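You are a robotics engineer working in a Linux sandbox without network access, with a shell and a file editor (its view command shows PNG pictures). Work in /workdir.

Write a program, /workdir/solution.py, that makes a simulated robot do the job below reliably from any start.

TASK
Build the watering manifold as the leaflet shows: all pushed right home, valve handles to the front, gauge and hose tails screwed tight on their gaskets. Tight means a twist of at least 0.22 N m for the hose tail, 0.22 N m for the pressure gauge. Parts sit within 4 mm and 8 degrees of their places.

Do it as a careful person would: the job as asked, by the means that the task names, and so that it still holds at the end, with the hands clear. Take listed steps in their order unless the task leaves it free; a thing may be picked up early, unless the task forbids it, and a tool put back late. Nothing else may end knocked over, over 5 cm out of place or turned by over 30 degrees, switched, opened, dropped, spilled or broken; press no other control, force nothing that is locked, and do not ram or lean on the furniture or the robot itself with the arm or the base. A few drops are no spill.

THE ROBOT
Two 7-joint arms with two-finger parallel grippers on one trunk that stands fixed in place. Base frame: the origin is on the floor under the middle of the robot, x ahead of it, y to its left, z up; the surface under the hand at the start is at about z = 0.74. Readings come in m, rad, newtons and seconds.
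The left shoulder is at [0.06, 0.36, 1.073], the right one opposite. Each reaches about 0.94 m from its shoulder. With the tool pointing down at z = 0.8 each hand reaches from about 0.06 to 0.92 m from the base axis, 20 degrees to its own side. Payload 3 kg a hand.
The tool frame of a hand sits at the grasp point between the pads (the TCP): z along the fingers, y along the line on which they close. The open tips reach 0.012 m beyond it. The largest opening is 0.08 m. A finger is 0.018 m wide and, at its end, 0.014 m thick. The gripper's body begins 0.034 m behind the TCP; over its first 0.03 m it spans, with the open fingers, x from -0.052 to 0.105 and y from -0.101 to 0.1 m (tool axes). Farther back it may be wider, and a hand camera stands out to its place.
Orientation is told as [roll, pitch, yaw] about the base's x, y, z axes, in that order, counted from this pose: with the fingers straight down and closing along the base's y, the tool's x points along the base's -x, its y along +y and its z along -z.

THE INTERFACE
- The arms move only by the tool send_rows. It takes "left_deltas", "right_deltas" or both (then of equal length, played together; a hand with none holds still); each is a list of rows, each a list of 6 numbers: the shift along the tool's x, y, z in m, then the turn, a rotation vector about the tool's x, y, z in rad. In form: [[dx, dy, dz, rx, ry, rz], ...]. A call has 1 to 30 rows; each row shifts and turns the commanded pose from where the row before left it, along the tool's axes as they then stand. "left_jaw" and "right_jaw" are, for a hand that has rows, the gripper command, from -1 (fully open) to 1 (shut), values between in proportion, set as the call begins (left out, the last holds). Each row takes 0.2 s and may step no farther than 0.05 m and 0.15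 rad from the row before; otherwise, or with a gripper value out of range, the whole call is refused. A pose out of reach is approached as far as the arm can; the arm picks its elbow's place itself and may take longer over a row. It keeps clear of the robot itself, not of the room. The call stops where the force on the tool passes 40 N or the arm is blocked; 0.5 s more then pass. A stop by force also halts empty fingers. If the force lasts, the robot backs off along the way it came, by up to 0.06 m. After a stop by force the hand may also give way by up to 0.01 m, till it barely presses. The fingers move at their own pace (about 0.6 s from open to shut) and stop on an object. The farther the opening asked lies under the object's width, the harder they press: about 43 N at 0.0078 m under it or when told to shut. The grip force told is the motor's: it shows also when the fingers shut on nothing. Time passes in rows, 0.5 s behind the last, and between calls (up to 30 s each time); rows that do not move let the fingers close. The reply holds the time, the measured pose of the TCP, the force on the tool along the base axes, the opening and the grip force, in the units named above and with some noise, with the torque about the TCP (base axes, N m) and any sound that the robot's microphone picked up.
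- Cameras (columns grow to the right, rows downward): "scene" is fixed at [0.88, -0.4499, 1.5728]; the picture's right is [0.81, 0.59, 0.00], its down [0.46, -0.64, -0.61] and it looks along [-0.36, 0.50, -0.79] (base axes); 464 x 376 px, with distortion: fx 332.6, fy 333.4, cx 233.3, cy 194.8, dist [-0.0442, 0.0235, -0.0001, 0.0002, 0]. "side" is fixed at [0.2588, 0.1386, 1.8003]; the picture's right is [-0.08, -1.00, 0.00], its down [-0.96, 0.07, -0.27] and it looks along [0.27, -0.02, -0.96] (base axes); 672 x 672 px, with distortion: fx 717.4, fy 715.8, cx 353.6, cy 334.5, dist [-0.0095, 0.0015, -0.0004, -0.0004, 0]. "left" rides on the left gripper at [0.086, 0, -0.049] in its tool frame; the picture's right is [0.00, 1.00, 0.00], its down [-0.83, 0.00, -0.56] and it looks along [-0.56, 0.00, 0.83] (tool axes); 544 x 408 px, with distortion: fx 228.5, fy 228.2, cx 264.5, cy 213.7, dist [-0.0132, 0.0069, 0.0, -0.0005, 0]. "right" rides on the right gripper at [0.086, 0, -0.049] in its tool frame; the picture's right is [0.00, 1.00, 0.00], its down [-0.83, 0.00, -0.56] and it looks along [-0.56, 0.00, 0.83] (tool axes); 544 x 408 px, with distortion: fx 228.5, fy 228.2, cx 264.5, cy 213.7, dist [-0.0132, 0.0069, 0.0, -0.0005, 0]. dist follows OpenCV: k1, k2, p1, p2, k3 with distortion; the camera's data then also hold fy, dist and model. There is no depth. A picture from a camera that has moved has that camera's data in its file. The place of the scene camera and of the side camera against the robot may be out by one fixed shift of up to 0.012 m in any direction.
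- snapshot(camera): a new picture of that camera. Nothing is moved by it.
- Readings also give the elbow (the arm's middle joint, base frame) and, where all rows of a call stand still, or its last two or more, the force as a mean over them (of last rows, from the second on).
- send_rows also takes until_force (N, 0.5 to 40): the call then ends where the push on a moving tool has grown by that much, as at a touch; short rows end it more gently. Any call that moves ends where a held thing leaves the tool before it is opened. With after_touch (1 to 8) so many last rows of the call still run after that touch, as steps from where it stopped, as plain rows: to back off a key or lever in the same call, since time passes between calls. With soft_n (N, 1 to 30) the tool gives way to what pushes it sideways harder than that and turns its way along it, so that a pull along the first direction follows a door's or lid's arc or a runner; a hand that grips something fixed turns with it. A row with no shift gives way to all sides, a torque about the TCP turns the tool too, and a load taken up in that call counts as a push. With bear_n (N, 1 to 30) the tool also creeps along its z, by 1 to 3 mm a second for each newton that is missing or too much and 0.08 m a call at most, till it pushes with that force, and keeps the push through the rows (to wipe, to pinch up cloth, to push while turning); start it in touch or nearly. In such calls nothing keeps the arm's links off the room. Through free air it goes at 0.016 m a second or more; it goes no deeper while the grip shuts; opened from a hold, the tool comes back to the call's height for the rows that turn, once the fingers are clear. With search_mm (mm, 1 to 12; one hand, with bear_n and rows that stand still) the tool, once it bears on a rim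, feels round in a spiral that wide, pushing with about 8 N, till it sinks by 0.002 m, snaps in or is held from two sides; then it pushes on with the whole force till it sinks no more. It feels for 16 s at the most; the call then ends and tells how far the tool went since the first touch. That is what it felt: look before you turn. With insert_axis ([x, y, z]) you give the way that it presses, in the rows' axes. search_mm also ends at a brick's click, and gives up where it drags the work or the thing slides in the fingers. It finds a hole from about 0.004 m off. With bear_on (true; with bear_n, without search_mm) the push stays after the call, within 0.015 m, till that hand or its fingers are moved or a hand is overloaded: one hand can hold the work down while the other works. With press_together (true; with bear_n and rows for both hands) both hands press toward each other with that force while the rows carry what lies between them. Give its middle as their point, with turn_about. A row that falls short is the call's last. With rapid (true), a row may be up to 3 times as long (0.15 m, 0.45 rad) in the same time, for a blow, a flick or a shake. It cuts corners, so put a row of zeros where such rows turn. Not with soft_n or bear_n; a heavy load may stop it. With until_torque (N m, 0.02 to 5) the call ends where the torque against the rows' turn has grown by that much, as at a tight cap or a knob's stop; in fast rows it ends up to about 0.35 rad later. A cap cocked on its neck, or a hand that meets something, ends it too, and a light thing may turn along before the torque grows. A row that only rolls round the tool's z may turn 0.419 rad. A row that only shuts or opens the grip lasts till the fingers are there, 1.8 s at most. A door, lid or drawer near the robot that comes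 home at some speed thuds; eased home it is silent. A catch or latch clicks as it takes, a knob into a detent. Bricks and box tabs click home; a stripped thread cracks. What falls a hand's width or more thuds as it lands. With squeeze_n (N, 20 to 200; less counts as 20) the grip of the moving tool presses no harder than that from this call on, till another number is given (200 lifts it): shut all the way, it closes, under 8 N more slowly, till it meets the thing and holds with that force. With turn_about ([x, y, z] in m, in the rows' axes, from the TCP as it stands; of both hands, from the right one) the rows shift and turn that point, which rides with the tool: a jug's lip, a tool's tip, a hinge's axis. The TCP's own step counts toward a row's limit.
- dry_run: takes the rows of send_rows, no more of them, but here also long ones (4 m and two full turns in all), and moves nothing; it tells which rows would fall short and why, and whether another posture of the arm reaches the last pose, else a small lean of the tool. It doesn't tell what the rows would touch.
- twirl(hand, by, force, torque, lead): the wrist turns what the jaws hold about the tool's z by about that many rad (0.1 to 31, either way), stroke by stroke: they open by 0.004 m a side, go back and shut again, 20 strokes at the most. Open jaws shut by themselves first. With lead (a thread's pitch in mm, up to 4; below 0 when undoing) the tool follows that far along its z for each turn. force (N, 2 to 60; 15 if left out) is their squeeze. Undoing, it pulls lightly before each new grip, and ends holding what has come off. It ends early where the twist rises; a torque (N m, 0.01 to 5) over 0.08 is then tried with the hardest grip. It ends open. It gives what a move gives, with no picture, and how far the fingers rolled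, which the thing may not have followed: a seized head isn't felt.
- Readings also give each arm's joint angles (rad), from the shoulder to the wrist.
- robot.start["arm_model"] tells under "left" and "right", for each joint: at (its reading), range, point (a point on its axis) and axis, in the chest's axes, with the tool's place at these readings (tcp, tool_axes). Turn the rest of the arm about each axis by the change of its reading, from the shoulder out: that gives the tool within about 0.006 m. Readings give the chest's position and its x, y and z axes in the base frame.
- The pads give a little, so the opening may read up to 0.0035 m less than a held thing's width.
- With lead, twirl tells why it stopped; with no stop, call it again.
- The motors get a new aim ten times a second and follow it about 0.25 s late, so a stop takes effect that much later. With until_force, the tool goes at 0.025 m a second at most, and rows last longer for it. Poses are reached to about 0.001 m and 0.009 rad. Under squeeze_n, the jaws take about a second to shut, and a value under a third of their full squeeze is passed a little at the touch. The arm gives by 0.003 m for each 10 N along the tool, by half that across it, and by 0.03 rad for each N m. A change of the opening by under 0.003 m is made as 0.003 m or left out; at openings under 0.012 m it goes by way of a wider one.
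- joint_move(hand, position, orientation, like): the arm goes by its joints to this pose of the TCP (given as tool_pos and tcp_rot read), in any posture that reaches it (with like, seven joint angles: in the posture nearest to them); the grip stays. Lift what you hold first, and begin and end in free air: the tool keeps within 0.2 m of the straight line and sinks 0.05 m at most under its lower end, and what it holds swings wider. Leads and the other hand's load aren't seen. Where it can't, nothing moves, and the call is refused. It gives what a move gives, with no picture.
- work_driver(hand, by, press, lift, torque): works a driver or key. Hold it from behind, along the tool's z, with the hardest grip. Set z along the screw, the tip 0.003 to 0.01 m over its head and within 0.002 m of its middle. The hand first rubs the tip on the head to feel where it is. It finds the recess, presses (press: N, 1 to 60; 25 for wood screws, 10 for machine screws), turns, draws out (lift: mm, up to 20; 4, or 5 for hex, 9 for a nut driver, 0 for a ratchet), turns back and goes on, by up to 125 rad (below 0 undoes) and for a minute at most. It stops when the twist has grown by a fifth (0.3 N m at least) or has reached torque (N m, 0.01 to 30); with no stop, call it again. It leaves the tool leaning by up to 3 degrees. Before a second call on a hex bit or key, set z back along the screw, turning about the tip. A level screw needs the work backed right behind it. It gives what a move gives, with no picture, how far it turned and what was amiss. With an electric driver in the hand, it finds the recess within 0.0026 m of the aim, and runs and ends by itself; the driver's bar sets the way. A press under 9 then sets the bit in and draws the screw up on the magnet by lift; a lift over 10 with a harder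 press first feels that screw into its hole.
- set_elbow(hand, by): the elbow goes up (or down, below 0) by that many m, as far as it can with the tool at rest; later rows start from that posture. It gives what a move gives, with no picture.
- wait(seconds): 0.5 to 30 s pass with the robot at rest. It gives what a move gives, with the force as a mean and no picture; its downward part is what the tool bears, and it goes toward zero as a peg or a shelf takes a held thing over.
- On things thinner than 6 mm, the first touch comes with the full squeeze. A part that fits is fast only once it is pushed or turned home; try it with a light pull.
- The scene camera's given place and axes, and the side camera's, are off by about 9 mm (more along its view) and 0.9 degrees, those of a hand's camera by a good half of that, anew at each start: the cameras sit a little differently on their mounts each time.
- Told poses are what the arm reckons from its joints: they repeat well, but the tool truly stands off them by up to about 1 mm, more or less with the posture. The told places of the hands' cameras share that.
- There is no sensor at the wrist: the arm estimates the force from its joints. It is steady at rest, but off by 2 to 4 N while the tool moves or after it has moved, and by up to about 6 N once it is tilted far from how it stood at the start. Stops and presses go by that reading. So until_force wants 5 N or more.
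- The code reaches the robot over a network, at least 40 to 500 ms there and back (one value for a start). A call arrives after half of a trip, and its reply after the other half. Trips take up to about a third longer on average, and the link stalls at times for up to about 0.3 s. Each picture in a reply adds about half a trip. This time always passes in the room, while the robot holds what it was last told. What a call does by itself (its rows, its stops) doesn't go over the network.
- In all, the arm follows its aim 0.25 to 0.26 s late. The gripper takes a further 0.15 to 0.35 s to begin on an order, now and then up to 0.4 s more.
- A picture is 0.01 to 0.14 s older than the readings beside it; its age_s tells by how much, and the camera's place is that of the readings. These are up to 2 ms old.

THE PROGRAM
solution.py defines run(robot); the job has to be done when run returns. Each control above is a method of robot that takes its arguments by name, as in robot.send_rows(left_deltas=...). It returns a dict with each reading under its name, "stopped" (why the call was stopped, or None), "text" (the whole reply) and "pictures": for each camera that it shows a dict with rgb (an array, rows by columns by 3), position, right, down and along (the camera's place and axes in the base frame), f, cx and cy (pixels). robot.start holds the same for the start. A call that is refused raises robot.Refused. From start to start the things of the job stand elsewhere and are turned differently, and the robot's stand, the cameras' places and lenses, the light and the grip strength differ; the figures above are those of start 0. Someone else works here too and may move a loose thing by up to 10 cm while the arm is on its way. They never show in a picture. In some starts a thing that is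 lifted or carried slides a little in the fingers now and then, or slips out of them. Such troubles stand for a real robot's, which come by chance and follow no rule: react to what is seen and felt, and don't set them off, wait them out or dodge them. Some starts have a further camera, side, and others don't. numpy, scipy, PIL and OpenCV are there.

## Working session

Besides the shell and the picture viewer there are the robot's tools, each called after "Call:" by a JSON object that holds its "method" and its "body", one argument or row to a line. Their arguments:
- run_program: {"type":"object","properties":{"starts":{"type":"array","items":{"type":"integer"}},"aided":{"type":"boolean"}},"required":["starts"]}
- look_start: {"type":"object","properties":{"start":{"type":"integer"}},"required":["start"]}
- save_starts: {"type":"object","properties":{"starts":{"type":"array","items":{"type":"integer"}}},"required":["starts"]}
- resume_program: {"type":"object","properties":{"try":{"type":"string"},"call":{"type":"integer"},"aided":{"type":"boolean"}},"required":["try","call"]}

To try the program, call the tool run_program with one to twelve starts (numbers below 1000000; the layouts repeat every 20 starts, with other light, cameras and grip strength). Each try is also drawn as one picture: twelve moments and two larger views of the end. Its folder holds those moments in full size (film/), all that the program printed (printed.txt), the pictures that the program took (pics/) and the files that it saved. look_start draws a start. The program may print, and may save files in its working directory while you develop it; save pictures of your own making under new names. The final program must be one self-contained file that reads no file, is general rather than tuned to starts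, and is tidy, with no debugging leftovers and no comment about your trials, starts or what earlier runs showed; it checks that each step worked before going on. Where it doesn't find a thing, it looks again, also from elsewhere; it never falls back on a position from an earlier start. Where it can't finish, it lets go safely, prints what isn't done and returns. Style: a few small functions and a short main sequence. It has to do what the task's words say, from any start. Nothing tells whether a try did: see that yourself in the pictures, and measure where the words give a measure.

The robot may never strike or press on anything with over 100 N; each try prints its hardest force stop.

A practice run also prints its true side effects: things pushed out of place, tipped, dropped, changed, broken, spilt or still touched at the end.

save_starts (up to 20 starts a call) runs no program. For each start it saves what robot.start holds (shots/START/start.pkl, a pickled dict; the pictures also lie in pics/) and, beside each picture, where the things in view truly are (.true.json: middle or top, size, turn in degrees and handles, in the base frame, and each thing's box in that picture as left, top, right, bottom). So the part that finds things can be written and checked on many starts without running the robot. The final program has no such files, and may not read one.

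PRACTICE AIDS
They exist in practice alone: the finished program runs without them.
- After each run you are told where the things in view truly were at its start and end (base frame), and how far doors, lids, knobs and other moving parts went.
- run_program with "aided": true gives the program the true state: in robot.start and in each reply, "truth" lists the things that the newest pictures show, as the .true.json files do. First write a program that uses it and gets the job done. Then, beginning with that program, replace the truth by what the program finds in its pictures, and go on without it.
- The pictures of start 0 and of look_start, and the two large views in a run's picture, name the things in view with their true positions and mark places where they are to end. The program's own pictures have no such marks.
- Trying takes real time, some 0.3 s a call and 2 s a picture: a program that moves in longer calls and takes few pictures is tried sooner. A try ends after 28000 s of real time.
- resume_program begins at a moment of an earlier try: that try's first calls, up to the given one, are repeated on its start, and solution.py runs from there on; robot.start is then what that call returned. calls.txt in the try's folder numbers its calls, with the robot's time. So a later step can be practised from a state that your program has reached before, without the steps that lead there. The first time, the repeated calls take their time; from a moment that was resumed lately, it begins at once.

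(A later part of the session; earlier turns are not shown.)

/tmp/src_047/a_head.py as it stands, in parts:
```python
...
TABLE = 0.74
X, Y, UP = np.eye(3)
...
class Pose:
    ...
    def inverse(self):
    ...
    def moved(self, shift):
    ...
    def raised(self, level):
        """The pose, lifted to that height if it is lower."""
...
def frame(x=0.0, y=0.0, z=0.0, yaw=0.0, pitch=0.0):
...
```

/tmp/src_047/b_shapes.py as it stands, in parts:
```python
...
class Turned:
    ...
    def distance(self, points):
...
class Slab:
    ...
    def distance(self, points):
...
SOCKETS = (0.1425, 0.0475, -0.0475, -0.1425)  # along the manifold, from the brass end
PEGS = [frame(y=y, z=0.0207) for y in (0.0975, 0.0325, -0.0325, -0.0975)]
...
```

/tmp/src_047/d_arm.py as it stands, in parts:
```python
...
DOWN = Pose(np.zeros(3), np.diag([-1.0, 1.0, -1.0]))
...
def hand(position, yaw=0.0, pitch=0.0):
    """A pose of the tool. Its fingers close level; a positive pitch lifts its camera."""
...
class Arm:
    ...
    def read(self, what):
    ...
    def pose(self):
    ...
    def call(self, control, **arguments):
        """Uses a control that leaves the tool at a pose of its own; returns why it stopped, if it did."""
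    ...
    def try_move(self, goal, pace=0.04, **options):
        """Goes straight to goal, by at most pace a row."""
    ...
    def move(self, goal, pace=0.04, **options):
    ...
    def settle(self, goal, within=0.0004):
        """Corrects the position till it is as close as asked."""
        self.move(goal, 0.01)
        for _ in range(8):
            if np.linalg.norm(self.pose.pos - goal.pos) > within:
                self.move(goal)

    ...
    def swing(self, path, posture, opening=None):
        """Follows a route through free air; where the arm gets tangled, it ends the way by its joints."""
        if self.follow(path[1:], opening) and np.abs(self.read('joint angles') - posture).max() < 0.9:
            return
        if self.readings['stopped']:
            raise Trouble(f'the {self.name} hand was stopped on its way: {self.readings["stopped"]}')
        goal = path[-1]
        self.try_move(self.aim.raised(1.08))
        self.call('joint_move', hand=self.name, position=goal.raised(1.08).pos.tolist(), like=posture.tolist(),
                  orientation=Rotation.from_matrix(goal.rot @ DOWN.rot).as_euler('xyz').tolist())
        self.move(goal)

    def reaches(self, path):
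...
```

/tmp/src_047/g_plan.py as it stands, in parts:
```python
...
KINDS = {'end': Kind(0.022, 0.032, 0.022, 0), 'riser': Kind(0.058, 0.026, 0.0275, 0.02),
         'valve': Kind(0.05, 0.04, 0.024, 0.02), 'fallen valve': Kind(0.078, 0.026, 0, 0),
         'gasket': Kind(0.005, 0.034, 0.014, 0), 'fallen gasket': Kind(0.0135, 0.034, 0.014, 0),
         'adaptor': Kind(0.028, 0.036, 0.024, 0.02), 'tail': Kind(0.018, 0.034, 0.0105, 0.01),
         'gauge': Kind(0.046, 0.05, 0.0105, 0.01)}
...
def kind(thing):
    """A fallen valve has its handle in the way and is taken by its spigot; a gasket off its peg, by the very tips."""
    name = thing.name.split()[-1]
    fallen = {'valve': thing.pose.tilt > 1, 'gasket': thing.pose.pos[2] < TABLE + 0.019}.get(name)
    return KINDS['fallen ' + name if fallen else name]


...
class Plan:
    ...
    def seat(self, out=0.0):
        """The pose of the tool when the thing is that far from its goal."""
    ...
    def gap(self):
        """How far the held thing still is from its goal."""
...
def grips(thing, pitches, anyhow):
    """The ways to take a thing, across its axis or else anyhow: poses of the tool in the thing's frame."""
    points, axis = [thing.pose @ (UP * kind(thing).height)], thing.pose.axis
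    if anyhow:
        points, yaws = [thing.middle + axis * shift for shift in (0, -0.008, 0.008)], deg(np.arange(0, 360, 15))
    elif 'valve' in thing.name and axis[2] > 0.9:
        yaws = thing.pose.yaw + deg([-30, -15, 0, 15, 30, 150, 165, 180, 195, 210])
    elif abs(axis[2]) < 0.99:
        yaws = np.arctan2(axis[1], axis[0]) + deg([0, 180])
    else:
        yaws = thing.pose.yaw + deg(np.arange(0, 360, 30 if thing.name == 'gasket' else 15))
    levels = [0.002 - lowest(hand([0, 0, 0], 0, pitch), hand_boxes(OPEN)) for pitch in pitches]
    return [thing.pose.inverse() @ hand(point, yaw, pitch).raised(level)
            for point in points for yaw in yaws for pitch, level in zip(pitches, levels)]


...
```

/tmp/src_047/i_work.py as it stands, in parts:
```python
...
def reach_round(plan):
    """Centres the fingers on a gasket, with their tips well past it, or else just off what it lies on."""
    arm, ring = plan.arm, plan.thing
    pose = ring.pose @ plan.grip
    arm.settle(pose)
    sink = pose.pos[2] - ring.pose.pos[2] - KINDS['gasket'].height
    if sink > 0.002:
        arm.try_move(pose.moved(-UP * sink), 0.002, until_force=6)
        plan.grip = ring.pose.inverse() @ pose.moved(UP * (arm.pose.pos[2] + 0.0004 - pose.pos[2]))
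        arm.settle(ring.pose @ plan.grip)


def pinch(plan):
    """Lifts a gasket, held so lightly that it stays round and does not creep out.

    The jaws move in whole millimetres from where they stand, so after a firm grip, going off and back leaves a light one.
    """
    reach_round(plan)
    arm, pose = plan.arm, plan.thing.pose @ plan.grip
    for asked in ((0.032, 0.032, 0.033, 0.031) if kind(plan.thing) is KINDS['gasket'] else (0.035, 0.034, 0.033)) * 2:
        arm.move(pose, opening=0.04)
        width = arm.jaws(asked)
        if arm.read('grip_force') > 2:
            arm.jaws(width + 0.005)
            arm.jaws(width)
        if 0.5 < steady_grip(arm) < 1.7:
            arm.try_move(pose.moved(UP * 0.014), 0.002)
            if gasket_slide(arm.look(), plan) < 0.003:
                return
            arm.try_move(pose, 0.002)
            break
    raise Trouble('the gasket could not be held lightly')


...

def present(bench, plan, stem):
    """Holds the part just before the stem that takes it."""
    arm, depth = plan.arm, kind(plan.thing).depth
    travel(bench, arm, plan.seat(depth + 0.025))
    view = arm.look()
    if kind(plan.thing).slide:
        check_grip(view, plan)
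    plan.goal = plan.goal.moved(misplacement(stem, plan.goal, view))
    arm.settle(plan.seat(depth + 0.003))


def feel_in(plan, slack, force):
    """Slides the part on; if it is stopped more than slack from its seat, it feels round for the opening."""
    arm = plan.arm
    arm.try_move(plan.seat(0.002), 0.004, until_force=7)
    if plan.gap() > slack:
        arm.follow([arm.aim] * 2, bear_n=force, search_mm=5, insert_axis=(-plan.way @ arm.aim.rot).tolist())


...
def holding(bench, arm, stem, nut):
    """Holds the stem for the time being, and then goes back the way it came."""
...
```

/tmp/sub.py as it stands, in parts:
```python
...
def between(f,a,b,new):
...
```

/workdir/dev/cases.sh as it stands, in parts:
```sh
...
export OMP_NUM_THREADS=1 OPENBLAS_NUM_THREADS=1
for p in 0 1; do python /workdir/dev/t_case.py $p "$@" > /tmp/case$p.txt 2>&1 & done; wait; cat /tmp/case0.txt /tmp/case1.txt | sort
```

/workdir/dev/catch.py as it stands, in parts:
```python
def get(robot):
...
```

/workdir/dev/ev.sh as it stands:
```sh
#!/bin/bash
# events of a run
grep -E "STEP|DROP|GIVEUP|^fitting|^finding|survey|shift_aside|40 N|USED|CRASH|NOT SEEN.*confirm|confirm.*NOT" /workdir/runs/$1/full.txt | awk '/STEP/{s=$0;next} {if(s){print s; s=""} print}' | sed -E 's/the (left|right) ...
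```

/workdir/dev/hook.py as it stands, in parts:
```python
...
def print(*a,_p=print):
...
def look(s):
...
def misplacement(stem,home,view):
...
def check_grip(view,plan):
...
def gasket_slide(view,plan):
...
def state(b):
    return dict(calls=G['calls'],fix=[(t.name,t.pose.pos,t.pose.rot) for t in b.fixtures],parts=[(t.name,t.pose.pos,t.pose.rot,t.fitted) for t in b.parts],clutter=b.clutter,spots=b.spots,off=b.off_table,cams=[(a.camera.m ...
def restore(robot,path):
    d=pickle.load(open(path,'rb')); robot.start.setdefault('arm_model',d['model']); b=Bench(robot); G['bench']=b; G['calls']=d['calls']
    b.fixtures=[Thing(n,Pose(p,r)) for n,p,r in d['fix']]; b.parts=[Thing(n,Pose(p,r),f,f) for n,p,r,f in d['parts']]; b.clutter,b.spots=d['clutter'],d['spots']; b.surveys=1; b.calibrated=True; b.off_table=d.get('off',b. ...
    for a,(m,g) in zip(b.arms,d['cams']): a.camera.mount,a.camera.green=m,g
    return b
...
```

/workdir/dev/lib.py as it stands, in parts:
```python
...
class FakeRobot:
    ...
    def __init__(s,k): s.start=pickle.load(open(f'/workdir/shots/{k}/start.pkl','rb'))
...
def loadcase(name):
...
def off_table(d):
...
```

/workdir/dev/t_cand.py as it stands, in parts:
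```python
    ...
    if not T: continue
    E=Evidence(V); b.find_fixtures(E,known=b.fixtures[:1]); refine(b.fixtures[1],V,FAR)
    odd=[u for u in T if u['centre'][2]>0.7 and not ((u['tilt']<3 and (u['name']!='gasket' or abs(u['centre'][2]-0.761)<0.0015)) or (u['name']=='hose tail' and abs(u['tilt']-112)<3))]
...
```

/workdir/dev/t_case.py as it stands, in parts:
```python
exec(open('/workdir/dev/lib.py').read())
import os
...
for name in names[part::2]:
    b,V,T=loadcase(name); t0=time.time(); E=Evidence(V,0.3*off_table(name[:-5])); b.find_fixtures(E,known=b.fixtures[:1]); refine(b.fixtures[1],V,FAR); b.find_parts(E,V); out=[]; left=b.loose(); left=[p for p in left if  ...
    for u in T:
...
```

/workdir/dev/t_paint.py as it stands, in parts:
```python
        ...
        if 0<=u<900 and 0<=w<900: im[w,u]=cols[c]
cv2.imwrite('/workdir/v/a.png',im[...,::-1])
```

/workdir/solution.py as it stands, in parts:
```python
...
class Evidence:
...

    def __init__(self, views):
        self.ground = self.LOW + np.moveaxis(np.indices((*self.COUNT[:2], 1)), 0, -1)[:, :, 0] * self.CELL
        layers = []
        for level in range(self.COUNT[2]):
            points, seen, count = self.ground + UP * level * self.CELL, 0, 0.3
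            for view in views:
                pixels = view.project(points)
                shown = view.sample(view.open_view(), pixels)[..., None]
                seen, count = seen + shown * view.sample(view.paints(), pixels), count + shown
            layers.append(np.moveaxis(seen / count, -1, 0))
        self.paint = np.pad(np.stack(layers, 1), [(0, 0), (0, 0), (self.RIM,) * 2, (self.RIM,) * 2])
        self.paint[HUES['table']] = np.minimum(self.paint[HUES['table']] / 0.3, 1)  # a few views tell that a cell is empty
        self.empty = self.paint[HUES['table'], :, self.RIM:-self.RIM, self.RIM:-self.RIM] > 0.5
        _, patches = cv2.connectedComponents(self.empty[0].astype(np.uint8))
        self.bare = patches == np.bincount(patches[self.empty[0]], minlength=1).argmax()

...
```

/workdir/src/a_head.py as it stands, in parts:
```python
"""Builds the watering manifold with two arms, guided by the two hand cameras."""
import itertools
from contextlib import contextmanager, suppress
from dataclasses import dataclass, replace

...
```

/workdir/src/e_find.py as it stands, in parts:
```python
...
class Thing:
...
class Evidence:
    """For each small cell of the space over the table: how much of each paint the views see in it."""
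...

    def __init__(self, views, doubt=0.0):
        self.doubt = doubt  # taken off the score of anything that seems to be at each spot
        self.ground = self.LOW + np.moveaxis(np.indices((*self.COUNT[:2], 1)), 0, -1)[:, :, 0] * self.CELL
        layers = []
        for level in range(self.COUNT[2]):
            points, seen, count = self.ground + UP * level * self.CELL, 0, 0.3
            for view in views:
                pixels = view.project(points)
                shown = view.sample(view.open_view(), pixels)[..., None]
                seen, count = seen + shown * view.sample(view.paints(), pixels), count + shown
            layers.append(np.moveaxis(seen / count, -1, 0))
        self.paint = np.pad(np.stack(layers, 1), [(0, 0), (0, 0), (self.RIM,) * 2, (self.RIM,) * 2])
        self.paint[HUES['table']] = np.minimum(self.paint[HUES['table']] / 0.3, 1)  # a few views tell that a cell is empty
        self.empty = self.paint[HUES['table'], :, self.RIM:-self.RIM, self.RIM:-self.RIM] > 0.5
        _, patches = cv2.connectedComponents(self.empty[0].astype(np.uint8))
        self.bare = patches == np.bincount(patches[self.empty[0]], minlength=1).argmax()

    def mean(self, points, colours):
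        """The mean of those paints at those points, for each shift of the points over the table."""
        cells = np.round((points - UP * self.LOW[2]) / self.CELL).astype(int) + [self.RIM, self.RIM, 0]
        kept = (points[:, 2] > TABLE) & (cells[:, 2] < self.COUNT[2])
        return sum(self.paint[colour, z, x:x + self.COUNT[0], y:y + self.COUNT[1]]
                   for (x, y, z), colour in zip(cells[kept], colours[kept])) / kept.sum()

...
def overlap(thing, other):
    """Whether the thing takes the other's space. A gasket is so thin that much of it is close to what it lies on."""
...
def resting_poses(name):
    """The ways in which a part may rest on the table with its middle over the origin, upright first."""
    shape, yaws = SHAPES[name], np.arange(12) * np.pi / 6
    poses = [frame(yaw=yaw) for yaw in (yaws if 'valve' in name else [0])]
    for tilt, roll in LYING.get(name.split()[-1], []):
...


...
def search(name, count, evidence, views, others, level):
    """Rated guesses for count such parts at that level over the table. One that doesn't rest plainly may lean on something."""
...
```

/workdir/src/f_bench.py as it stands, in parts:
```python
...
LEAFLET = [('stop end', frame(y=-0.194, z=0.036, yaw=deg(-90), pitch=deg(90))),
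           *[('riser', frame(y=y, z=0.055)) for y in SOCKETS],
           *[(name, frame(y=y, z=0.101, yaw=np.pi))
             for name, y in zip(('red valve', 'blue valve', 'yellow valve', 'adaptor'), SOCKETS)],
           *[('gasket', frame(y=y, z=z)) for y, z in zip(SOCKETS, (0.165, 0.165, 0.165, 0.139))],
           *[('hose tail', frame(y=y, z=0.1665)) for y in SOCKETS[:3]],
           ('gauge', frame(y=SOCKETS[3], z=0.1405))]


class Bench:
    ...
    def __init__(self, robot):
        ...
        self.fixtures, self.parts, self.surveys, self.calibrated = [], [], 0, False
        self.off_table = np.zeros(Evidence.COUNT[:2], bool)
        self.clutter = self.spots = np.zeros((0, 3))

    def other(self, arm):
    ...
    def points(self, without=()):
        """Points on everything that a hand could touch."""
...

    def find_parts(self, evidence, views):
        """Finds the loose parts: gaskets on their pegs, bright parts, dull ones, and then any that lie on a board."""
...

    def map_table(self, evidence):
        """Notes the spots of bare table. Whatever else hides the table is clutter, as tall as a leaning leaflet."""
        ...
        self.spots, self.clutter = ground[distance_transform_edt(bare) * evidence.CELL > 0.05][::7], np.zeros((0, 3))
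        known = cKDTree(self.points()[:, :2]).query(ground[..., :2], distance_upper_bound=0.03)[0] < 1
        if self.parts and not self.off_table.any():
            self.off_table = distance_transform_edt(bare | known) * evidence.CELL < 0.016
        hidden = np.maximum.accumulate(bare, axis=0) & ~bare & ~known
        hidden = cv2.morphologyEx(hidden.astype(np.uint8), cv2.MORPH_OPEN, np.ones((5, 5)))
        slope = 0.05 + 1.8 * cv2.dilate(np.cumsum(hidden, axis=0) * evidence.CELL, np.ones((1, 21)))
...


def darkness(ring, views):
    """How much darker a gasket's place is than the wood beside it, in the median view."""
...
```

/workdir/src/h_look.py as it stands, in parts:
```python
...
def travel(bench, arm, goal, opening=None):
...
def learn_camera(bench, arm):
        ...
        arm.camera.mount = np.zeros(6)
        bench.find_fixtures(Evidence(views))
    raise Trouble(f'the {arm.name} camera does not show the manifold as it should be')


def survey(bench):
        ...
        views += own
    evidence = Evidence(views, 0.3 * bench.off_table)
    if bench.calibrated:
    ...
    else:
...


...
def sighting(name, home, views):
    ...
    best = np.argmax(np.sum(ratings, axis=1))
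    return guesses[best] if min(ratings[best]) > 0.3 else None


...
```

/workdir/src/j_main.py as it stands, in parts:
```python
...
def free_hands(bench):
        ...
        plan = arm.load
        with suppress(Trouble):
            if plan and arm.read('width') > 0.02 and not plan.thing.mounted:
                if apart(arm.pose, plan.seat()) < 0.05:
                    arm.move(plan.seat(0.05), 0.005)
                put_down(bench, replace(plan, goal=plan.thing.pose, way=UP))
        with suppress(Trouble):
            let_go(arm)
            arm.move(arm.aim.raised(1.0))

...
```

```bash
cd /workdir; python - <<'P'
import sys; sys.path.insert(0,'/tmp'); from sub import *
f='/workdir/src/e_find.py'
sub(f,"""    def __init__(self, views, doubt=0.0):
        self.doubt = doubt  # taken off the score of anything that seems to be at each spot
""","""    def __init__(self, views):
        self.doubt = 0.0  # for each spot: what is taken off the score of anything that seems to be there
""")
sub(f,"""    def mean(self, points, colours):""","""    def near(self, points, distance):
        \"\"\"The spots that have one of those points over them, give or take that distance.\"\"\"
        return cKDTree(points[:, :2]).query(self.ground[..., :2], distance_upper_bound=distance)[0] < distance

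    def mean(self, points, colours):""")
f='/workdir/src/f_bench.py'
sub(f,"""        self.off_table = np.zeros(Evidence.COUNT[:2], bool)
""","")
between(f,"    def find_parts(","    def map_table(",'''    def doubts(self, evidence):
        """No part is sought out of reach, and few lie off the table or on a large thing such as the leaflet."""
        fixed = evidence.near(np.vstack([thing.skin for thing in self.fixtures]), 0.03)
        large = distance_transform_edt(~(evidence.bare | fixed)) * evidence.CELL > 0.04
        reached = evidence.near(np.array([arm.linkage.points[0] for arm in self.arms]), 0.8)
        return 0.3 * evidence.near(evidence.ground[large], 0.06) + ~reached

    def find_parts(self, evidence, views):
        """Finds the loose parts: gaskets on their pegs, bright parts, dull ones, and then any that lie on a board."""
        rings = [Thing('gasket', self.fixtures[1].pose @ peg) for peg in PEGS]
        self.parts = [part for part in self.parts if part.mounted] + [ring for ring in rings if darkness(ring, views) > 0.4]
        wanted = Counter(name for name, _ in LEAFLET) - Counter(part.name for part in self.parts)
        evidence.doubt, guesses = self.doubts(evidence), []
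        for level, dull in itertools.product((0, 0.01), (False, True)):
            guesses += [guess for name, count in wanted.items() if count and dull == (name in DULL)
                        for guess in search(name, count, evidence, views, self.fixtures + self.parts, level)]
            for rating, thing in sorted(guesses, key=lambda guess: -guess[0]):
                likely = rating > (1.0 if dull and level else 1.3)
                if likely and wanted[thing.name] and not any(overlap(thing, part) for part in self.parts):
                    wanted[thing.name] -= 1
                    self.parts.append(thing)

''')
sub(f,"""        known = cKDTree(self.points()[:, :2]).query(ground[..., :2], distance_upper_bound=0.03)[0] < 1
        if self.parts and not self.off_table.any():
            self.off_table = distance_transform_edt(bare | known) * evidence.CELL < 0.016
        hidden = np.maximum.accumulate(bare, axis=0) & ~bare & ~known
""","""        hidden = np.maximum.accumulate(bare, axis=0) & ~bare & ~evidence.near(self.points(), 0.03)
""")
sub(f,"""           ('gauge', frame(y=SOCKETS[3], z=0.1405))]
""","""           ('gauge', frame(y=SOCKETS[3], z=0.1405))]
DULL = ('adaptor', 'stop end', 'gasket')
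""")
sub('/workdir/src/a_head.py',"import itertools\n","import itertools\nfrom collections import Counter\n")
sub('/workdir/src/h_look.py',"Evidence(views, 0.3 * bench.off_table)","Evidence(views)")
sub('/workdir/dev/hook.py',"off=b.off_table,","")
sub('/workdir/dev/hook.py',"; b.off_table=d.get('off',b.off_table)","")
sub('/workdir/dev/t_case.py',"E=Evidence(V,0.3*off_table(name[:-5]))","E=Evidence(V)")
sub('/workdir/dev/t_case.py',"    if out:","    if out and T:")
P
python - <<'P'
exec(open('/workdir/dev/lib.py').read())
ims=[]
for d in ('043_start1_v136','043_start11_v225','043_start4_v148','043_start8_v026','047_start22_v138','043_start8_v356'):
    b,V,T=loadcase(d); E=Evidence(V); m=b.doubts(E); im=np.repeat((255*(1-np.minimum(m*1.5,0.8))*(0.6+0.4*E.bare))[...,None],3,2).astype(np.uint8); ims.append(im[::-1,::-1])
cv2.imwrite('/workdir/v/a.png',np.vstack([np.hstack(ims[:3]),np.hstack(ims[3:])]))
P
time dev/cases.sh
```

```text
start11_v397 16s FALSE gauge [0.788, 0.228, 0.753] t55
start11_v412 14s FALSE gauge [0.36, 0.136, 0.763] t74
start1_v136 14s MISS adaptor [0.61, 0.031, 0.762] t114
start4_v148 14s FALSE gasket [0.525, 0.233, 0.767] t89
start4_v162 14s FALSE gasket [0.525, 0.228, 0.765] t59
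start4_v186 16s MISS gasket [0.543, 0.205, 0.75] t0
real	7m16.623s
user	14m14.144s
sys	0m7.572s
```

View /workdir/v/a.png

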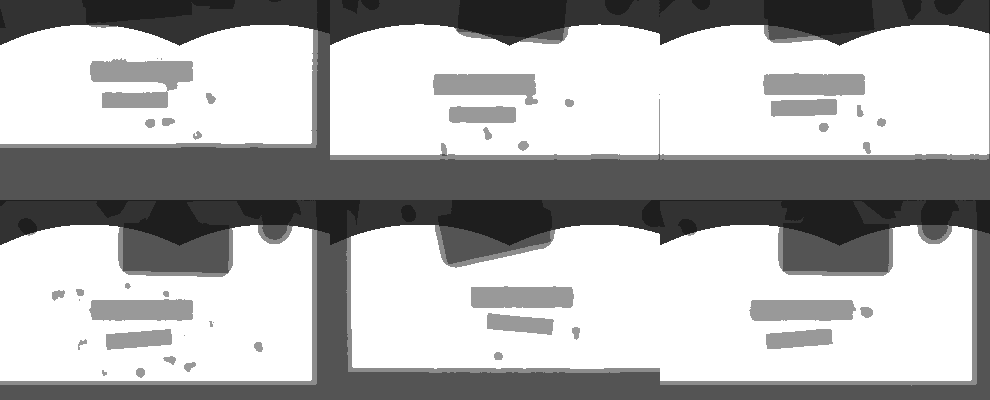

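```bash
cd /workdir; grep -n -B6 -A3 "refused" runs/047_start22/full.txt | cut -c1-420; grep -c joint_move runs/04[37]*/full.txt
```

```text
175-1374 #699     twirl left [569.1  -1.6 927. ] F [0.0, -1.4, 0.6] w 0.0545 the twist at the wrist rose to the torque asked for {'fingers rolled': 5.899, 'strokes': 4}
176-1425 #709   v133 confirm hose tail SEEN met 0.80 like 0.93 d [-0.2  0.6  0.3] [ 0.  -0.9 -0. ] 
177-1425 #709 STEP 15 hose tail
178-1436 #715 shift_aside hose tail left  tilt 112>25 cost 2.0 tilts 55 31 yaws -174 -144 [ 442.7 -263.4  762.5] -> [384.3 169.4 748.1]
179-1448 #719   v134 take hose tail met 0.57 [ 442.3 -263.4  762.5] d [-0.4  0.   0. ] [0.  0.  0.9] 
180-1456 #724     held w 0.0345 f 32.2
181:fitting the hose tail: joint_move was refused: it found no way there; nothing moved
182-1473 #730     let go gap -4.8 put_down
183-1501 #745     joint_move right [ 562.5 -102.4 1080.4] F [-1.8, 1.8, -0.8] w 0.0795  
184-1504 #747   v136 look_at_stem hose tail NOT SEEN met 0.39 like 0.00 d [0. 0. 0.] [0. 0. 0.] 
185-1542 #769 survey 17 [] v138
186-1554 #774 shift_aside hose tail left  tilt 112>25 cost 2.0 tilts 54 31 yaws -173 -128 [ 442.  -263.1  762.5] -> [326.7 -89.6 748.1]
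187-1566 #778   v148 take hose tail met 0.58 [ 441.3 -263.1  762.5] d [-0.7 -0.   0. ] [-0.  0.  1.] 
188-1574 #783     held w 0.0345 f 32.2
189:fitting the hose tail: joint_move was refused: it found no way there; nothing moved
190-1589 #789     let go gap -4.6 put_down
191-1618 #803   v150 look_at_stem hose tail NOT SEEN met 0.38 like 0.00 d [0. 0. 0.] [0. 0. 0.] 
192-1656 #825 survey 17 [] v152
runs/043_start1/full.txt:4
runs/043_start11/full.txt:7
runs/043_start4/full.txt:3
runs/043_start8/full.txt:5
runs/047_start21/full.txt:3
runs/047_start22/full.txt:4
runs/047_start24/full.txt:1
runs/047_start26/full.txt:0
```

```bash
cd /workdir; cat runs/04[3-9]*/full.txt runs/05*/full.txt | grep -E "(look_at_stem|confirm) " | sed -E 's/.*(look_at_stem|confirm) (.*) (NOT SEEN|SEEN) met ([0-9.]+) like ([0-9.]+).*/\2 \3 \4 \5/' | sed 's/ NOT SEEN/ NO/; s/ NOT SEEN/ NO/' | python -c "
import sys,collections
D=collections.defaultdict(list)
for l in sys.stdin:
    w=l.split(); D[' '.join(w[:-2])].append((float(w[-2]),float(w[-1])))
for k in sorted(D):
    v=sorted(D[k],key=sum); print(k,len(v), v[-6:] if 'NO' in k else v[:6])
"
```

```text
adaptor NO 10 [(0.23, 0.02), (0.22, 0.04), (0.24, 0.04), (0.25, 0.04), (0.27, 0.04), (0.63, 0.27)]
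adaptor SEEN 8 [(0.63, 0.48), (0.71, 0.44), (0.62, 0.69), (0.59, 0.75), (0.58, 0.8), (0.66, 0.72)]
blue valve NO 2 [(0.17, 0.03), (0.19, 0.03)]
blue valve SEEN 12 [(0.77, 0.5), (0.49, 0.83), (0.53, 0.82), (0.53, 0.83), (0.56, 0.82), (0.54, 0.85)]
gauge NO 4 [(0.17, 0.07), (0.18, 0.07), (0.21, 0.05), (0.22, 0.04)]
gauge SEEN 5 [(0.75, 0.35), (0.82, 0.34), (0.83, 0.34), (0.86, 0.35), (0.86, 0.38)]
hose tail NO 16 [(0.39, 0.0), (0.39, 0.0), (0.39, 0.0), (0.4, 0.0), (0.4, 0.0), (0.4, 0.0)]
hose tail SEEN 23 [(0.73, 0.86), (0.79, 0.8), (0.72, 0.91), (0.75, 0.88), (0.69, 0.94), (0.77, 0.87)]
red valve SEEN 8 [(0.61, 0.73), (0.62, 0.73), (0.55, 0.81), (0.61, 0.77), (0.56, 0.82), (0.59, 0.8)]
riser NO 14 [(0.24, 0.1), (0.26, 0.09), (0.29, 0.08), (0.28, 0.1), (0.25, 0.14), (0.25, 0.19)]
riser SEEN 32 [(0.62, 0.71), (0.65, 0.76), (0.65, 0.79), (0.57, 0.89), (0.59, 0.87), (0.63, 0.83)]
stop end NO 1 [(0.46, 0.01)]
stop end SEEN 10 [(0.68, 0.39), (0.67, 0.44), (0.69, 0.49), (0.63, 0.63), (0.65, 0.63), (0.67, 0.67)]
yellow valve NO 8 [(0.16, 0.01), (0.16, 0.01), (0.16, 0.01), (0.16, 0.01), (0.16, 0.01), (0.17, 0.01)]
yellow valve SEEN 7 [(0.48, 0.8), (0.51, 0.8), (0.56, 0.77), (0.53, 0.83), (0.58, 0.78), (0.57, 0.83)]
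```

```bash
cd /workdir; python - <<'P'
import sys; sys.path.insert(0,'/tmp'); from sub import *
f='/workdir/src/i_work.py'
sub(f,"""            if gasket_slide(arm.look(), plan) < 0.003:
                return
            arm.try_move(pose, 0.002)
            break
""","""            slide = gasket_slide(arm.look(), plan)
            if slide < 0.003:
                return
            arm.try_move(pose.moved(UP * min(slide, 0.014)), 0.002)  # sets it down again without pressing on it
            break
""")
sub(f,"""    sink = pose.pos[2] - ring.pose.pos[2] - KINDS['gasket'].height
    if sink > 0.002:
        arm.try_move(pose.moved(-UP * sink), 0.002, until_force=6)
        plan.grip = ring.pose.inverse() @ pose.moved(UP * (arm.pose.pos[2] + 0.0004 - pose.pos[2]))
        arm.settle(ring.pose @ plan.grip)
""","""    sink = (ring.pose.pos - pose.pos) @ pose.axis - KINDS['gasket'].height
    if sink > 0.002:
        arm.try_move(pose @ frame(z=sink), 0.002, until_force=6)
        plan.grip = plan.grip @ frame(z=(arm.pose.pos - pose.pos) @ pose.axis - 0.0004)
        arm.settle(ring.pose @ plan.grip)
""")
between(f,"def present(","def feel_in(",'''def bring(bench, plan):
    """Carries the part to the stem that takes it."""
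    travel(bench, plan.arm, plan.seat(kind(plan.thing).depth + 0.025))


def line_up(plan, stem):
    """Looks at the held part and the stem, and holds the one just before the other."""
    view = plan.arm.look()
    if kind(plan.thing).slide:
        check_grip(view, plan)
    plan.goal = plan.goal.moved(misplacement(stem, plan.goal, view))
    plan.arm.settle(plan.seat(kind(plan.thing).depth + 0.003))


''')
sub(f,"""            present(bench, plan, stem)
            feel_in(plan, 0.008, 20)
""","""            bring(bench, plan)
            line_up(plan, stem)
            feel_in(plan, 0.008, 20)
""")
sub(f,"""        present(bench, plan, stem)
        plan.arm.move(plan.seat(max(""","""        bring(bench, plan)
        line_up(plan, stem)
        plan.arm.move(plan.seat(max(""")
sub(f,"""        present(bench, plan, stem)
    arm.load = None  # the thread takes the nut at the first touch, so it is never drawn back
    if plan.gap() > 0.008:
        feel_in(plan, 0.0095, 8)
    with holding(bench, bench.other(arm), stem, Thing(name, plan.goal)):
""","""        bring(bench, plan)
    with holding(bench, bench.other(arm), stem, Thing(name, home)):
        if not plan.thing.mounted:
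            line_up(plan, stem)
        arm.load = None  # the thread takes the nut at the first touch, so it is never drawn back
        if plan.gap() > 0.008:
            feel_in(plan, 0.0095, 8)
""")
f='/workdir/src/d_arm.py'
sub(f,"""        self.call('joint_move', hand=self.name, position=goal.raised(1.08).pos.tolist(), like=posture.tolist(),
                  orientation=Rotation.from_matrix(goal.rot @ DOWN.rot).as_euler('xyz').tolist())
        self.move(goal)
""","""        with suppress(Trouble):
            self.call('joint_move', hand=self.name, position=goal.raised(1.08).pos.tolist(), like=posture.tolist(),
                      orientation=Rotation.from_matrix(goal.rot @ DOWN.rot).as_euler('xyz').tolist())
        if self.aim.pos[2] > goal.pos[2] and np.linalg.norm((self.aim.pos - goal.pos)[:2]) > 0.01:
            self.move(goal.raised(self.aim.pos[2]))
        self.move(goal)
""")
f='/workdir/src/g_plan.py'
sub(f,"""    name = thing.name.split()[-1]
    fallen = {'valve': thing.pose.tilt > 1, 'gasket': thing.pose.pos[2] < TABLE + 0.019}.get(name)
""","""    name, pose = thing.name.split()[-1], thing.pose
    fallen = {'valve': pose.tilt > 1, 'gasket': pose.tilt > 0.05 or pose.pos[2] < TABLE + 0.017}.get(name)
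""")
sub(f,"""    points, axis = [thing.pose @ (UP * kind(thing).height)], thing.pose.axis
""","""    back = kind(thing).height * (thing.name == 'gasket')  # a gasket stays ahead of the pads' middle at any pitch
    points, axis = [thing.pose @ (UP * (kind(thing).height - back))], thing.pose.axis
""")
sub(f,"thing.pose.inverse() @ hand(point, yaw, pitch).raised(level)","thing.pose.inverse() @ (hand(point, yaw, pitch) @ frame(z=-back)).raised(level)")
f='/workdir/src/h_look.py'
sub(f,"return guesses[best] if min(ratings[best]) > 0.3 else None","return guesses[best] if np.prod(ratings[best]) > 0.1 else None")
sub('/workdir/src/j_main.py',"range(8)","range(12)")
P
dev/build.sh dev/hook.py; python -c "import solution"
```

```text
(no output)
```

Call:
{"method": "run_program", "body": {
  "starts": [23,25,26,27],
  "aided": true
}}

```text
start 23: the program ran to its end; ended at 992 s after 470 calls; force stops 0; side effects: none; picture: runs/058_start23/film.png
truly, at the start (base frame, m): white riser middle [0.511, 0.327, 0.775], turned -163.0 degrees; red outlet valve middle [0.724, 0.366, 0.778], turned -102.0 degrees; black gasket middle [0.572, 0.108, 0.761], turned -92.0 degrees; white riser middle [0.727, 0.18, 0.775], turned -164.0 degrees; blue outlet valve middle [0.577, 0.348, 0.778], turned -79.0 degrees; black gasket middle [0.57, 0.043, 0.761], turned -92.0 degrees; white riser middle [0.447, 0.334, 0.775], turned 157.0 degrees; yellow outlet valve middle [0.506, 0.2, 0.778], turned -125.0 degrees; black gasket middle [0.567, -0.022, 0.761], turned -92.0 degrees; white riser middle [0.414, -0.075, 0.775], turned 27.0 degrees; threaded adaptor middle [0.496, 0.093, 0.765], turned -175.0 degrees; black gasket middle [0.565, -0.087, 0.761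], turned -92.0 degrees; grey stop end middle [0.773, -0.159, 0.754], turned 96.0 degrees; hose tail middle [0.464, -0.018, 0.761], turned -103.0 degrees; hose tail middle [0.58, -0.205, 0.761], turned -61.0 degrees; hose tail middle [0.405, -0.141, 0.761], turned -86.0 degrees
truly, at the end (base frame, m): white riser middle [0.511, 0.327, 0.775], turned -163.0 degrees; red outlet valve middle [0.724, 0.366, 0.778], turned -102.0 degrees; black gasket middle [0.572, 0.108, 0.761], turned -92.0 degrees; white riser middle [0.727, 0.18, 0.775], turned -164.0 degrees; blue outlet valve middle [0.577, 0.348, 0.778], turned -79.0 degrees; black gasket middle [0.57, 0.043, 0.761], turned -92.0 degrees; white riser middle [0.447, 0.334, 0.775], turned 157.0 degrees; yellow outlet valve middle [0.506, 0.2, 0.778], turned -125.0 degrees; black gasket middle [0.567, -0.022, 0.761], turned -92.0 degrees; white riser middle [0.414, -0.075, 0.775], turned 27.0 degrees; threaded adaptor middle [0.496, 0.093, 0.765], turned -175.0 degrees; black gasket middle [0.565, -0.087, 0.761], turned -92.0 degrees; grey stop end middle [0.663, -0.177, 0.758], turned 101.0 degrees; hose tail middle [0.464, -0.018, 0.761], turned -103.0 degrees; hose tail middle [0.58, -0.205, 0.761], turned -61.0 degrees; hose tail middle [0.405, -0.141, 0.761], turned -86.0 degrees
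not done: fitting the stop end, and what comes after it
 992 #470 END real 711

start 25: the program ran to its end; ended at 1681 s after 858 calls; force stops 0; side effects: none; picture: runs/058_start25/film.png
truly, at the start (base frame, m): white riser middle [0.36, 0.175, 0.775], turned 66.0 degrees; red outlet valve middle [0.683, 0.271, 0.778], turned -33.0 degrees; black gasket middle [0.4, 0.088, 0.761], turned -89.0 degrees; white riser middle [0.642, 0.152, 0.775], turned -119.0 degrees; blue outlet valve middle [0.515, 0.279, 0.778], turned 63.0 degrees; black gasket middle [0.401, 0.023, 0.761], turned -89.0 degrees; white riser middle [0.63, 0.003, 0.775], turned 158.0 degrees; yellow outlet valve middle [0.367, 0.23, 0.778], turned -91.0 degrees; black gasket middle [0.402, -0.042, 0.761], turned -89.0 degrees; white riser middle [0.338, 0.105, 0.775], turned -105.0 degrees; threaded adaptor middle [0.302, -0.337, 0.765], turned -63.0 degrees; black gasket middle [0.403, -0.107, 0.761], turned -89.0 degrees; grey stop end middle [0.451, -0.232, 0.754], turned 178.0 degrees; hose tail middle [0.271, -0.067, 0.761], turned -89.0 degrees; hose tail middle [0.293, -0.13, 0.761], turned -100.0 degrees; hose tail middle [0.361, -0.202, 0.754], turned -89.0 degrees
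truly, at the end (base frame, m): white riser middle [0.518, -0.048, 0.83], turned 30.0 degrees; red outlet valve middle [0.507, 0.144, 0.879], turned -98.0 degrees; black gasket middle [0.518, -0.048, 0.905], turned -118.0 degrees; white riser middle [0.518, 0.048, 0.83], turned -105.0 degrees; blue outlet valve middle [0.507, 0.046, 0.879], turned -82.0 degrees; black gasket middle [0.518, -0.142, 0.879], turned -109.0 degrees; white riser middle [0.518, 0.142, 0.83], turned 180.0 degrees; yellow outlet valve middle [0.507, -0.046, 0.879], turned -99.0 degrees; black gasket middle [0.518, 0.142, 0.905], turned -73.0 degrees; white riser middle [0.518, -0.143, 0.83], turned -138.0 degrees; threaded adaptor middle [0.518, -0.143, 0.866], turned -17.0 degrees; black gasket middle [0.518, 0.048, 0.905], turned -65.0 degrees; grey stop end middle [0.518, -0.209, 0.776], turned 0.0 degrees; hose tail middle [0.518, 0.142, 0.928], turned -91.0 degrees; hose tail middle [0.518, 0.048, 0.928], turned -97.0 degrees; hose tail middle [0.518, -0.048, 0.928], turned 28.0 degrees
1680 #857 END real 1895

start 26: the program ran to its end; ended at 1397 s after 636 calls; force stops 0; side effects: none; picture: runs/058_start26/film.png
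truly, at the start (base frame, m): white riser middle [0.393, 0.191, 0.775], turned -115.0 degrees; red outlet valve middle [0.727, 0.195, 0.778], turned -70.0 degrees; black gasket middle [0.501, 0.041, 0.761], turned -84.0 degrees; white riser middle [0.642, 0.251, 0.775], turned 84.0 degrees; blue outlet valve middle [0.477, 0.322, 0.778], turned -113.0 degrees; black gasket middle [0.508, -0.024, 0.761], turned -84.0 degrees; white riser middle [0.464, 0.249, 0.775], turned -106.0 degrees; yellow outlet valve middle [0.569, 0.246, 0.778], turned -94.0 degrees; black gasket middle [0.515, -0.088, 0.761], turned -84.0 degrees; white riser middle [0.705, -0.016, 0.775], turned -32.0 degrees; threaded adaptor middle [0.667, -0.275, 0.765], turned -155.0 degrees; black gasket middle [0.522, -0.153, 0.761], turned -84.0 degrees; grey stop end middle [0.765, -0.209, 0.754], turned -76.0 degrees; hose tail middle [0.372, -0.01, 0.761], turned -110.0 degrees; hose tail middle [0.387, -0.127, 0.754], turned -117.0 degrees; hose tail middle [0.453, -0.262, 0.761], turned -64.0 degrees
truly, at the end (base frame, m): white riser middle [0.618, 0.047, 0.83], turned -150.0 degrees; red outlet valve middle [0.607, 0.142, 0.879], turned -90.0 degrees; black gasket middle [0.618, 0.142, 0.905], turned -84.0 degrees; white riser middle [0.618, -0.143, 0.83], turned 3.0 degrees; blue outlet valve middle [0.607, 0.047, 0.879], turned -90.0 degrees; black gasket middle [0.619, -0.142, 0.879], turned -82.0 degrees; white riser middle [0.618, -0.048, 0.83], turned -135.0 degrees; yellow outlet valve middle [0.607, -0.048, 0.879], turned -90.0 degrees; black gasket middle [0.618, 0.046, 0.905], turned -92.0 degrees; white riser middle [0.618, 0.142, 0.83], turned -15.0 degrees; threaded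 adaptor middle [0.618, -0.143, 0.866], turned -114.0 degrees; black gasket middle [0.617, -0.048, 0.905], turned -90.0 degrees; grey stop end middle [0.618, -0.208, 0.776], turned 180.0 degrees; hose tail middle [0.618, 0.142, 0.928], turned -139.0 degrees; hose tail middle [0.618, -0.048, 0.928], turned 59.0 degrees; hose tail middle [0.618, 0.047, 0.928], turned -62.0 degrees
1396 #635 END real 1706

start 27: the program ran to its end; ended at 1971 s after 780 calls; force stops 0; side effects: none; picture: runs/058_start27/film.png
truly, at the start (base frame, m): white riser middle [0.566, 0.416, 0.775], turned 162.0 degrees; red outlet valve middle [0.694, 0.272, 0.778], turned -115.0 degrees; black gasket middle [0.466, 0.057, 0.761], turned -91.0 degrees; white riser middle [0.627, -0.05, 0.775], turned 130.0 degrees; blue outlet valve middle [0.404, 0.348, 0.778], turned 175.0 degrees; black gasket middle [0.465, -0.008, 0.761], turned -91.0 degrees; white riser middle [0.32, -0.287, 0.775], turned 3.0 degrees; yellow outlet valve middle [0.442, 0.15, 0.778], turned 49.0 degrees; black gasket middle [0.464, -0.073, 0.761], turned -91.0 degrees; white riser middle [0.391, -0.105, 0.775], turned 99.0 degrees; threaded adaptor middle [0.544, -0.367, 0.765], turned -50.0 degrees; black gasket middle [0.462, -0.138, 0.761], turned -91.0 degrees; grey stop end middle [0.696, 0.044, 0.754], turned -178.0 degrees; hose tail middle [0.39, -0.039, 0.761], turned -105.0 degrees; hose tail middle [0.31, -0.068, 0.754], turned -144.0 degrees; hose tail middle [0.396, -0.153, 0.761], turned -90.0 degrees
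truly, at the end (base frame, m): white riser middle [0.568, 0.047, 0.83], turned 119.0 degrees; red outlet valve middle [0.557, 0.142, 0.879], turned -91.0 degrees; black gasket middle [0.567, -0.048, 0.905], turned -136.0 degrees; white riser middle [0.568, 0.142, 0.83], turned 150.0 degrees; blue outlet valve middle [0.557, 0.047, 0.879], turned -91.0 degrees; black gasket middle [0.567, -0.143, 0.879], turned -68.0 degrees; white riser middle [0.568, -0.143, 0.83], turned 15.0 degrees; yellow outlet valve middle [0.557, -0.048, 0.879], turned -90.0 degrees; black gasket middle [0.463, -0.073, 0.761], turned -91.0 degrees; white riser middle [0.568, -0.048, 0.83], turned 114.0 degrees; threaded adaptor middle [0.568, -0.143, 0.866], turned -5.0 degrees; black gasket middle [0.568, 0.142, 0.905], turned -122.0 degrees; grey stop end middle [0.568, -0.208, 0.776], turned -180.0 degrees; hose tail middle [0.568, 0.142, 0.928], turned -107.0 degrees; hose tail middle [0.568, -0.048, 0.928], turned 32.0 degrees; hose tail middle [0.568, 0.047, 0.928], turned -105.0 degrees
1970 #779 END real 2026
```

```bash
cd /workdir; for s in 23 25 26 27; do echo "== $s"; dev/ev.sh 058_start$s 230 | head -50; done
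```

```text
== 23
 80 #43 survey 17 [] v10
 80 #43 STEP 0 stop end
 80 #43 shift_aside gauge right tilt 0>0 cost 0.4 tilts 0 0  [ 654.5 -208.5 740. ] -> [ 468. -247.9 741. ]
fitting the stop end: the stop end is not seen in its place
 219 #111 survey 17 ['stop end [ 666.7 -176.2 748.9] t70 true [0.663, -0.177, 0.758] y101 t150'] v28
 219 #111 shift_aside stop end right ANYHOW tilt 70>70 cost 1.1 tilts 15 15  [ 660.2 -191.1 743.5] -> [402.8 158.4 755.9]
fitting the stop end: the stop end is not seen where it should be
 297 #147 survey 17 ['stop end [ 661.9 -179.7 751.2] t105 true [0.663, -0.177, 0.758] y101 t150'] v41
 297 #147 shift_aside stop end right ANYHOW tilt 105>105 cost 0.8 tilts 15 15  [ 675.3 -189.3 756. ] -> [418.7 151.7 762.7]
fitting the stop end: the stop end is not seen where it should be
 374 #183 survey 16 [] v54
fitting the stop end: no stop end is in sight
 443 #216 survey 17 ['stop end [ 667.2 -176.3 748.7] t70 true [0.663, -0.177, 0.758] y101 t150'] v66
 443 #216 shift_aside stop end right ANYHOW tilt 70>70 cost 1.1 tilts 15 15  [ 661. -191.4 743.3] -> [403.1 157.9 755.9]
fitting the stop end: the stop end is not seen where it should be
 521 #252 survey 17 ['stop end [ 661.5 -179.9 752.3] t107 true [0.663, -0.177, 0.758] y101 t150'] v79
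 521 #252 shift_aside stop end right ANYHOW tilt 107>107 cost 0.8 tilts 15 15  [ 675.2 -188.9 757.8] -> [419.3 140. 763.5]
fitting the stop end: the stop end is not seen where it should be
 599 #288 survey 16 [] v92
fitting the stop end: no stop end is in sight
 665 #321 survey 17 ['stop end [ 667.2 -176.5 749. ] t69 true [0.663, -0.177, 0.758] y101 t150'] v104
 665 #321 shift_aside stop end right ANYHOW tilt 69>69 cost 1.1 tilts 15 15  [ 660.5 -191.3 743.2] -> [399.9 166.4 755.8]
fitting the stop end: the stop end is not seen where it should be
 746 #357 survey 17 ['stop end [ 662.1 -179.3 751.9] t107 true [0.663, -0.177, 0.758] y101 t150'] v117
 746 #357 shift_aside stop end right ANYHOW tilt 107>107 cost 0.8 tilts 15 15  [ 675.4 -188.7 757.3] -> [418.8 147.9 763.3]
fitting the stop end: the stop end is not seen where it should be
 822 #393 survey 16 [] v130
fitting the stop end: no stop end is in sight
 891 #426 survey 16 [] v142
fitting the stop end: no stop end is in sight
 957 #459 survey 17 ['stop end [ 662. -179.4 750.1] t105 true [0.663, -0.177, 0.758] y101 t150'] v154
 957 #459 shift_aside stop end right ANYHOW tilt 105>105 cost 0.8 tilts 15 15  [ 675. -189.5 755.1] -> [422.2 132.7 762.9]
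fitting the stop end: the stop end is not seen where it should be
== 25
 74 #43 survey 17 [] v10
 249 #148 STEP 5 red valve
 269 #160 v42 held red valve [ 0.7 0.2 0.4 -0.1] 0.18 [-0.6 -0. 18.4 -6.2] 0.35 USED true-nominal(tool) [-2.6 0.8 20.2] t4 F29.2
 845 #506 STEP 14 hose tail
fitting the hose tail: right: it fell short
 965 #592 survey 17 [] v76
1143 #652 STEP 15 hose tail
1154 #669 shift_aside hose tail left tilt 112>36 cost 2.1 tilts 41 33  [ 359.6 -181. 762.5] -> [270.9 -46.6 750.9]
fitting the hose tail: left: it fell short
1301 #752 survey 17 [] v96
== 26
 76 #43 survey 17 [] v10
 76 #43 STEP 0 stop end
 76 #43 shift_aside gauge right tilt 0>0 cost 0.3 tilts 0 0  [ 589.7 -307.7 740. ] -> [383.9 96. 741. ]
 118 #57 shift_aside adaptor right tilt 0>0 cost 0.3 tilts 0 0  [ 667.5 -275.1 740. ] -> [484. 156. 741.]
 990 #521 STEP 15 hose tail
1001 #525 shift_aside hose tail left tilt 112>25 cost 2.0 tilts 54 31  [ 395.4 -109.1 762.5] -> [469.9 194.6 748.1]
== 27
 86 #43 survey 17 [] v10
 86 #43 STEP 0 stop end
 86 #43 shift_aside adaptor right tilt 0>0 cost 0.3 tilts 0 0  [ 544.9 -365.6 740. ] -> [319.9 64. 741. ]
 358 #185 STEP 6 blue valve
fitting the blue valve: right: the held thing left the tool
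 452 #229 survey 17 ['blue valve [359.1 408.7 755.5] t89 true [0.356, 0.404, 0.758] y-112 t90'] v50
 452 #229 shift_aside blue valve left ANYHOW tilt 89>89 cost 1.6 tilts 27 27  [388.4 382.1 761.1] -> [470.7 271.7 762.1]
 535 #266 survey 17 ['blue valve [430.9 285.9 755.5] t89 true [0.431, 0.281, 0.758] y-80 t90'] v62
 535 #266 shift_aside blue valve right tilt 89>0 cost 3.6 tilts 54 34  [469.8 278.5 761.1] -> [683.3 4.2 741. ]
1375 #612 STEP 15 hose tail
1386 #616 shift_aside hose tail left tilt 112>25 cost 2.0 tilts 55 31  [326.1 -55.4 762.5] -> [348.4 133.4 748.1]
1624 #674 STEP 16 gauge
fitting the gauge: the gauge did not get tight
1899 #748 survey 18 ['gauge [ 567.9 -141.3 909.6] t0 '] v117
```

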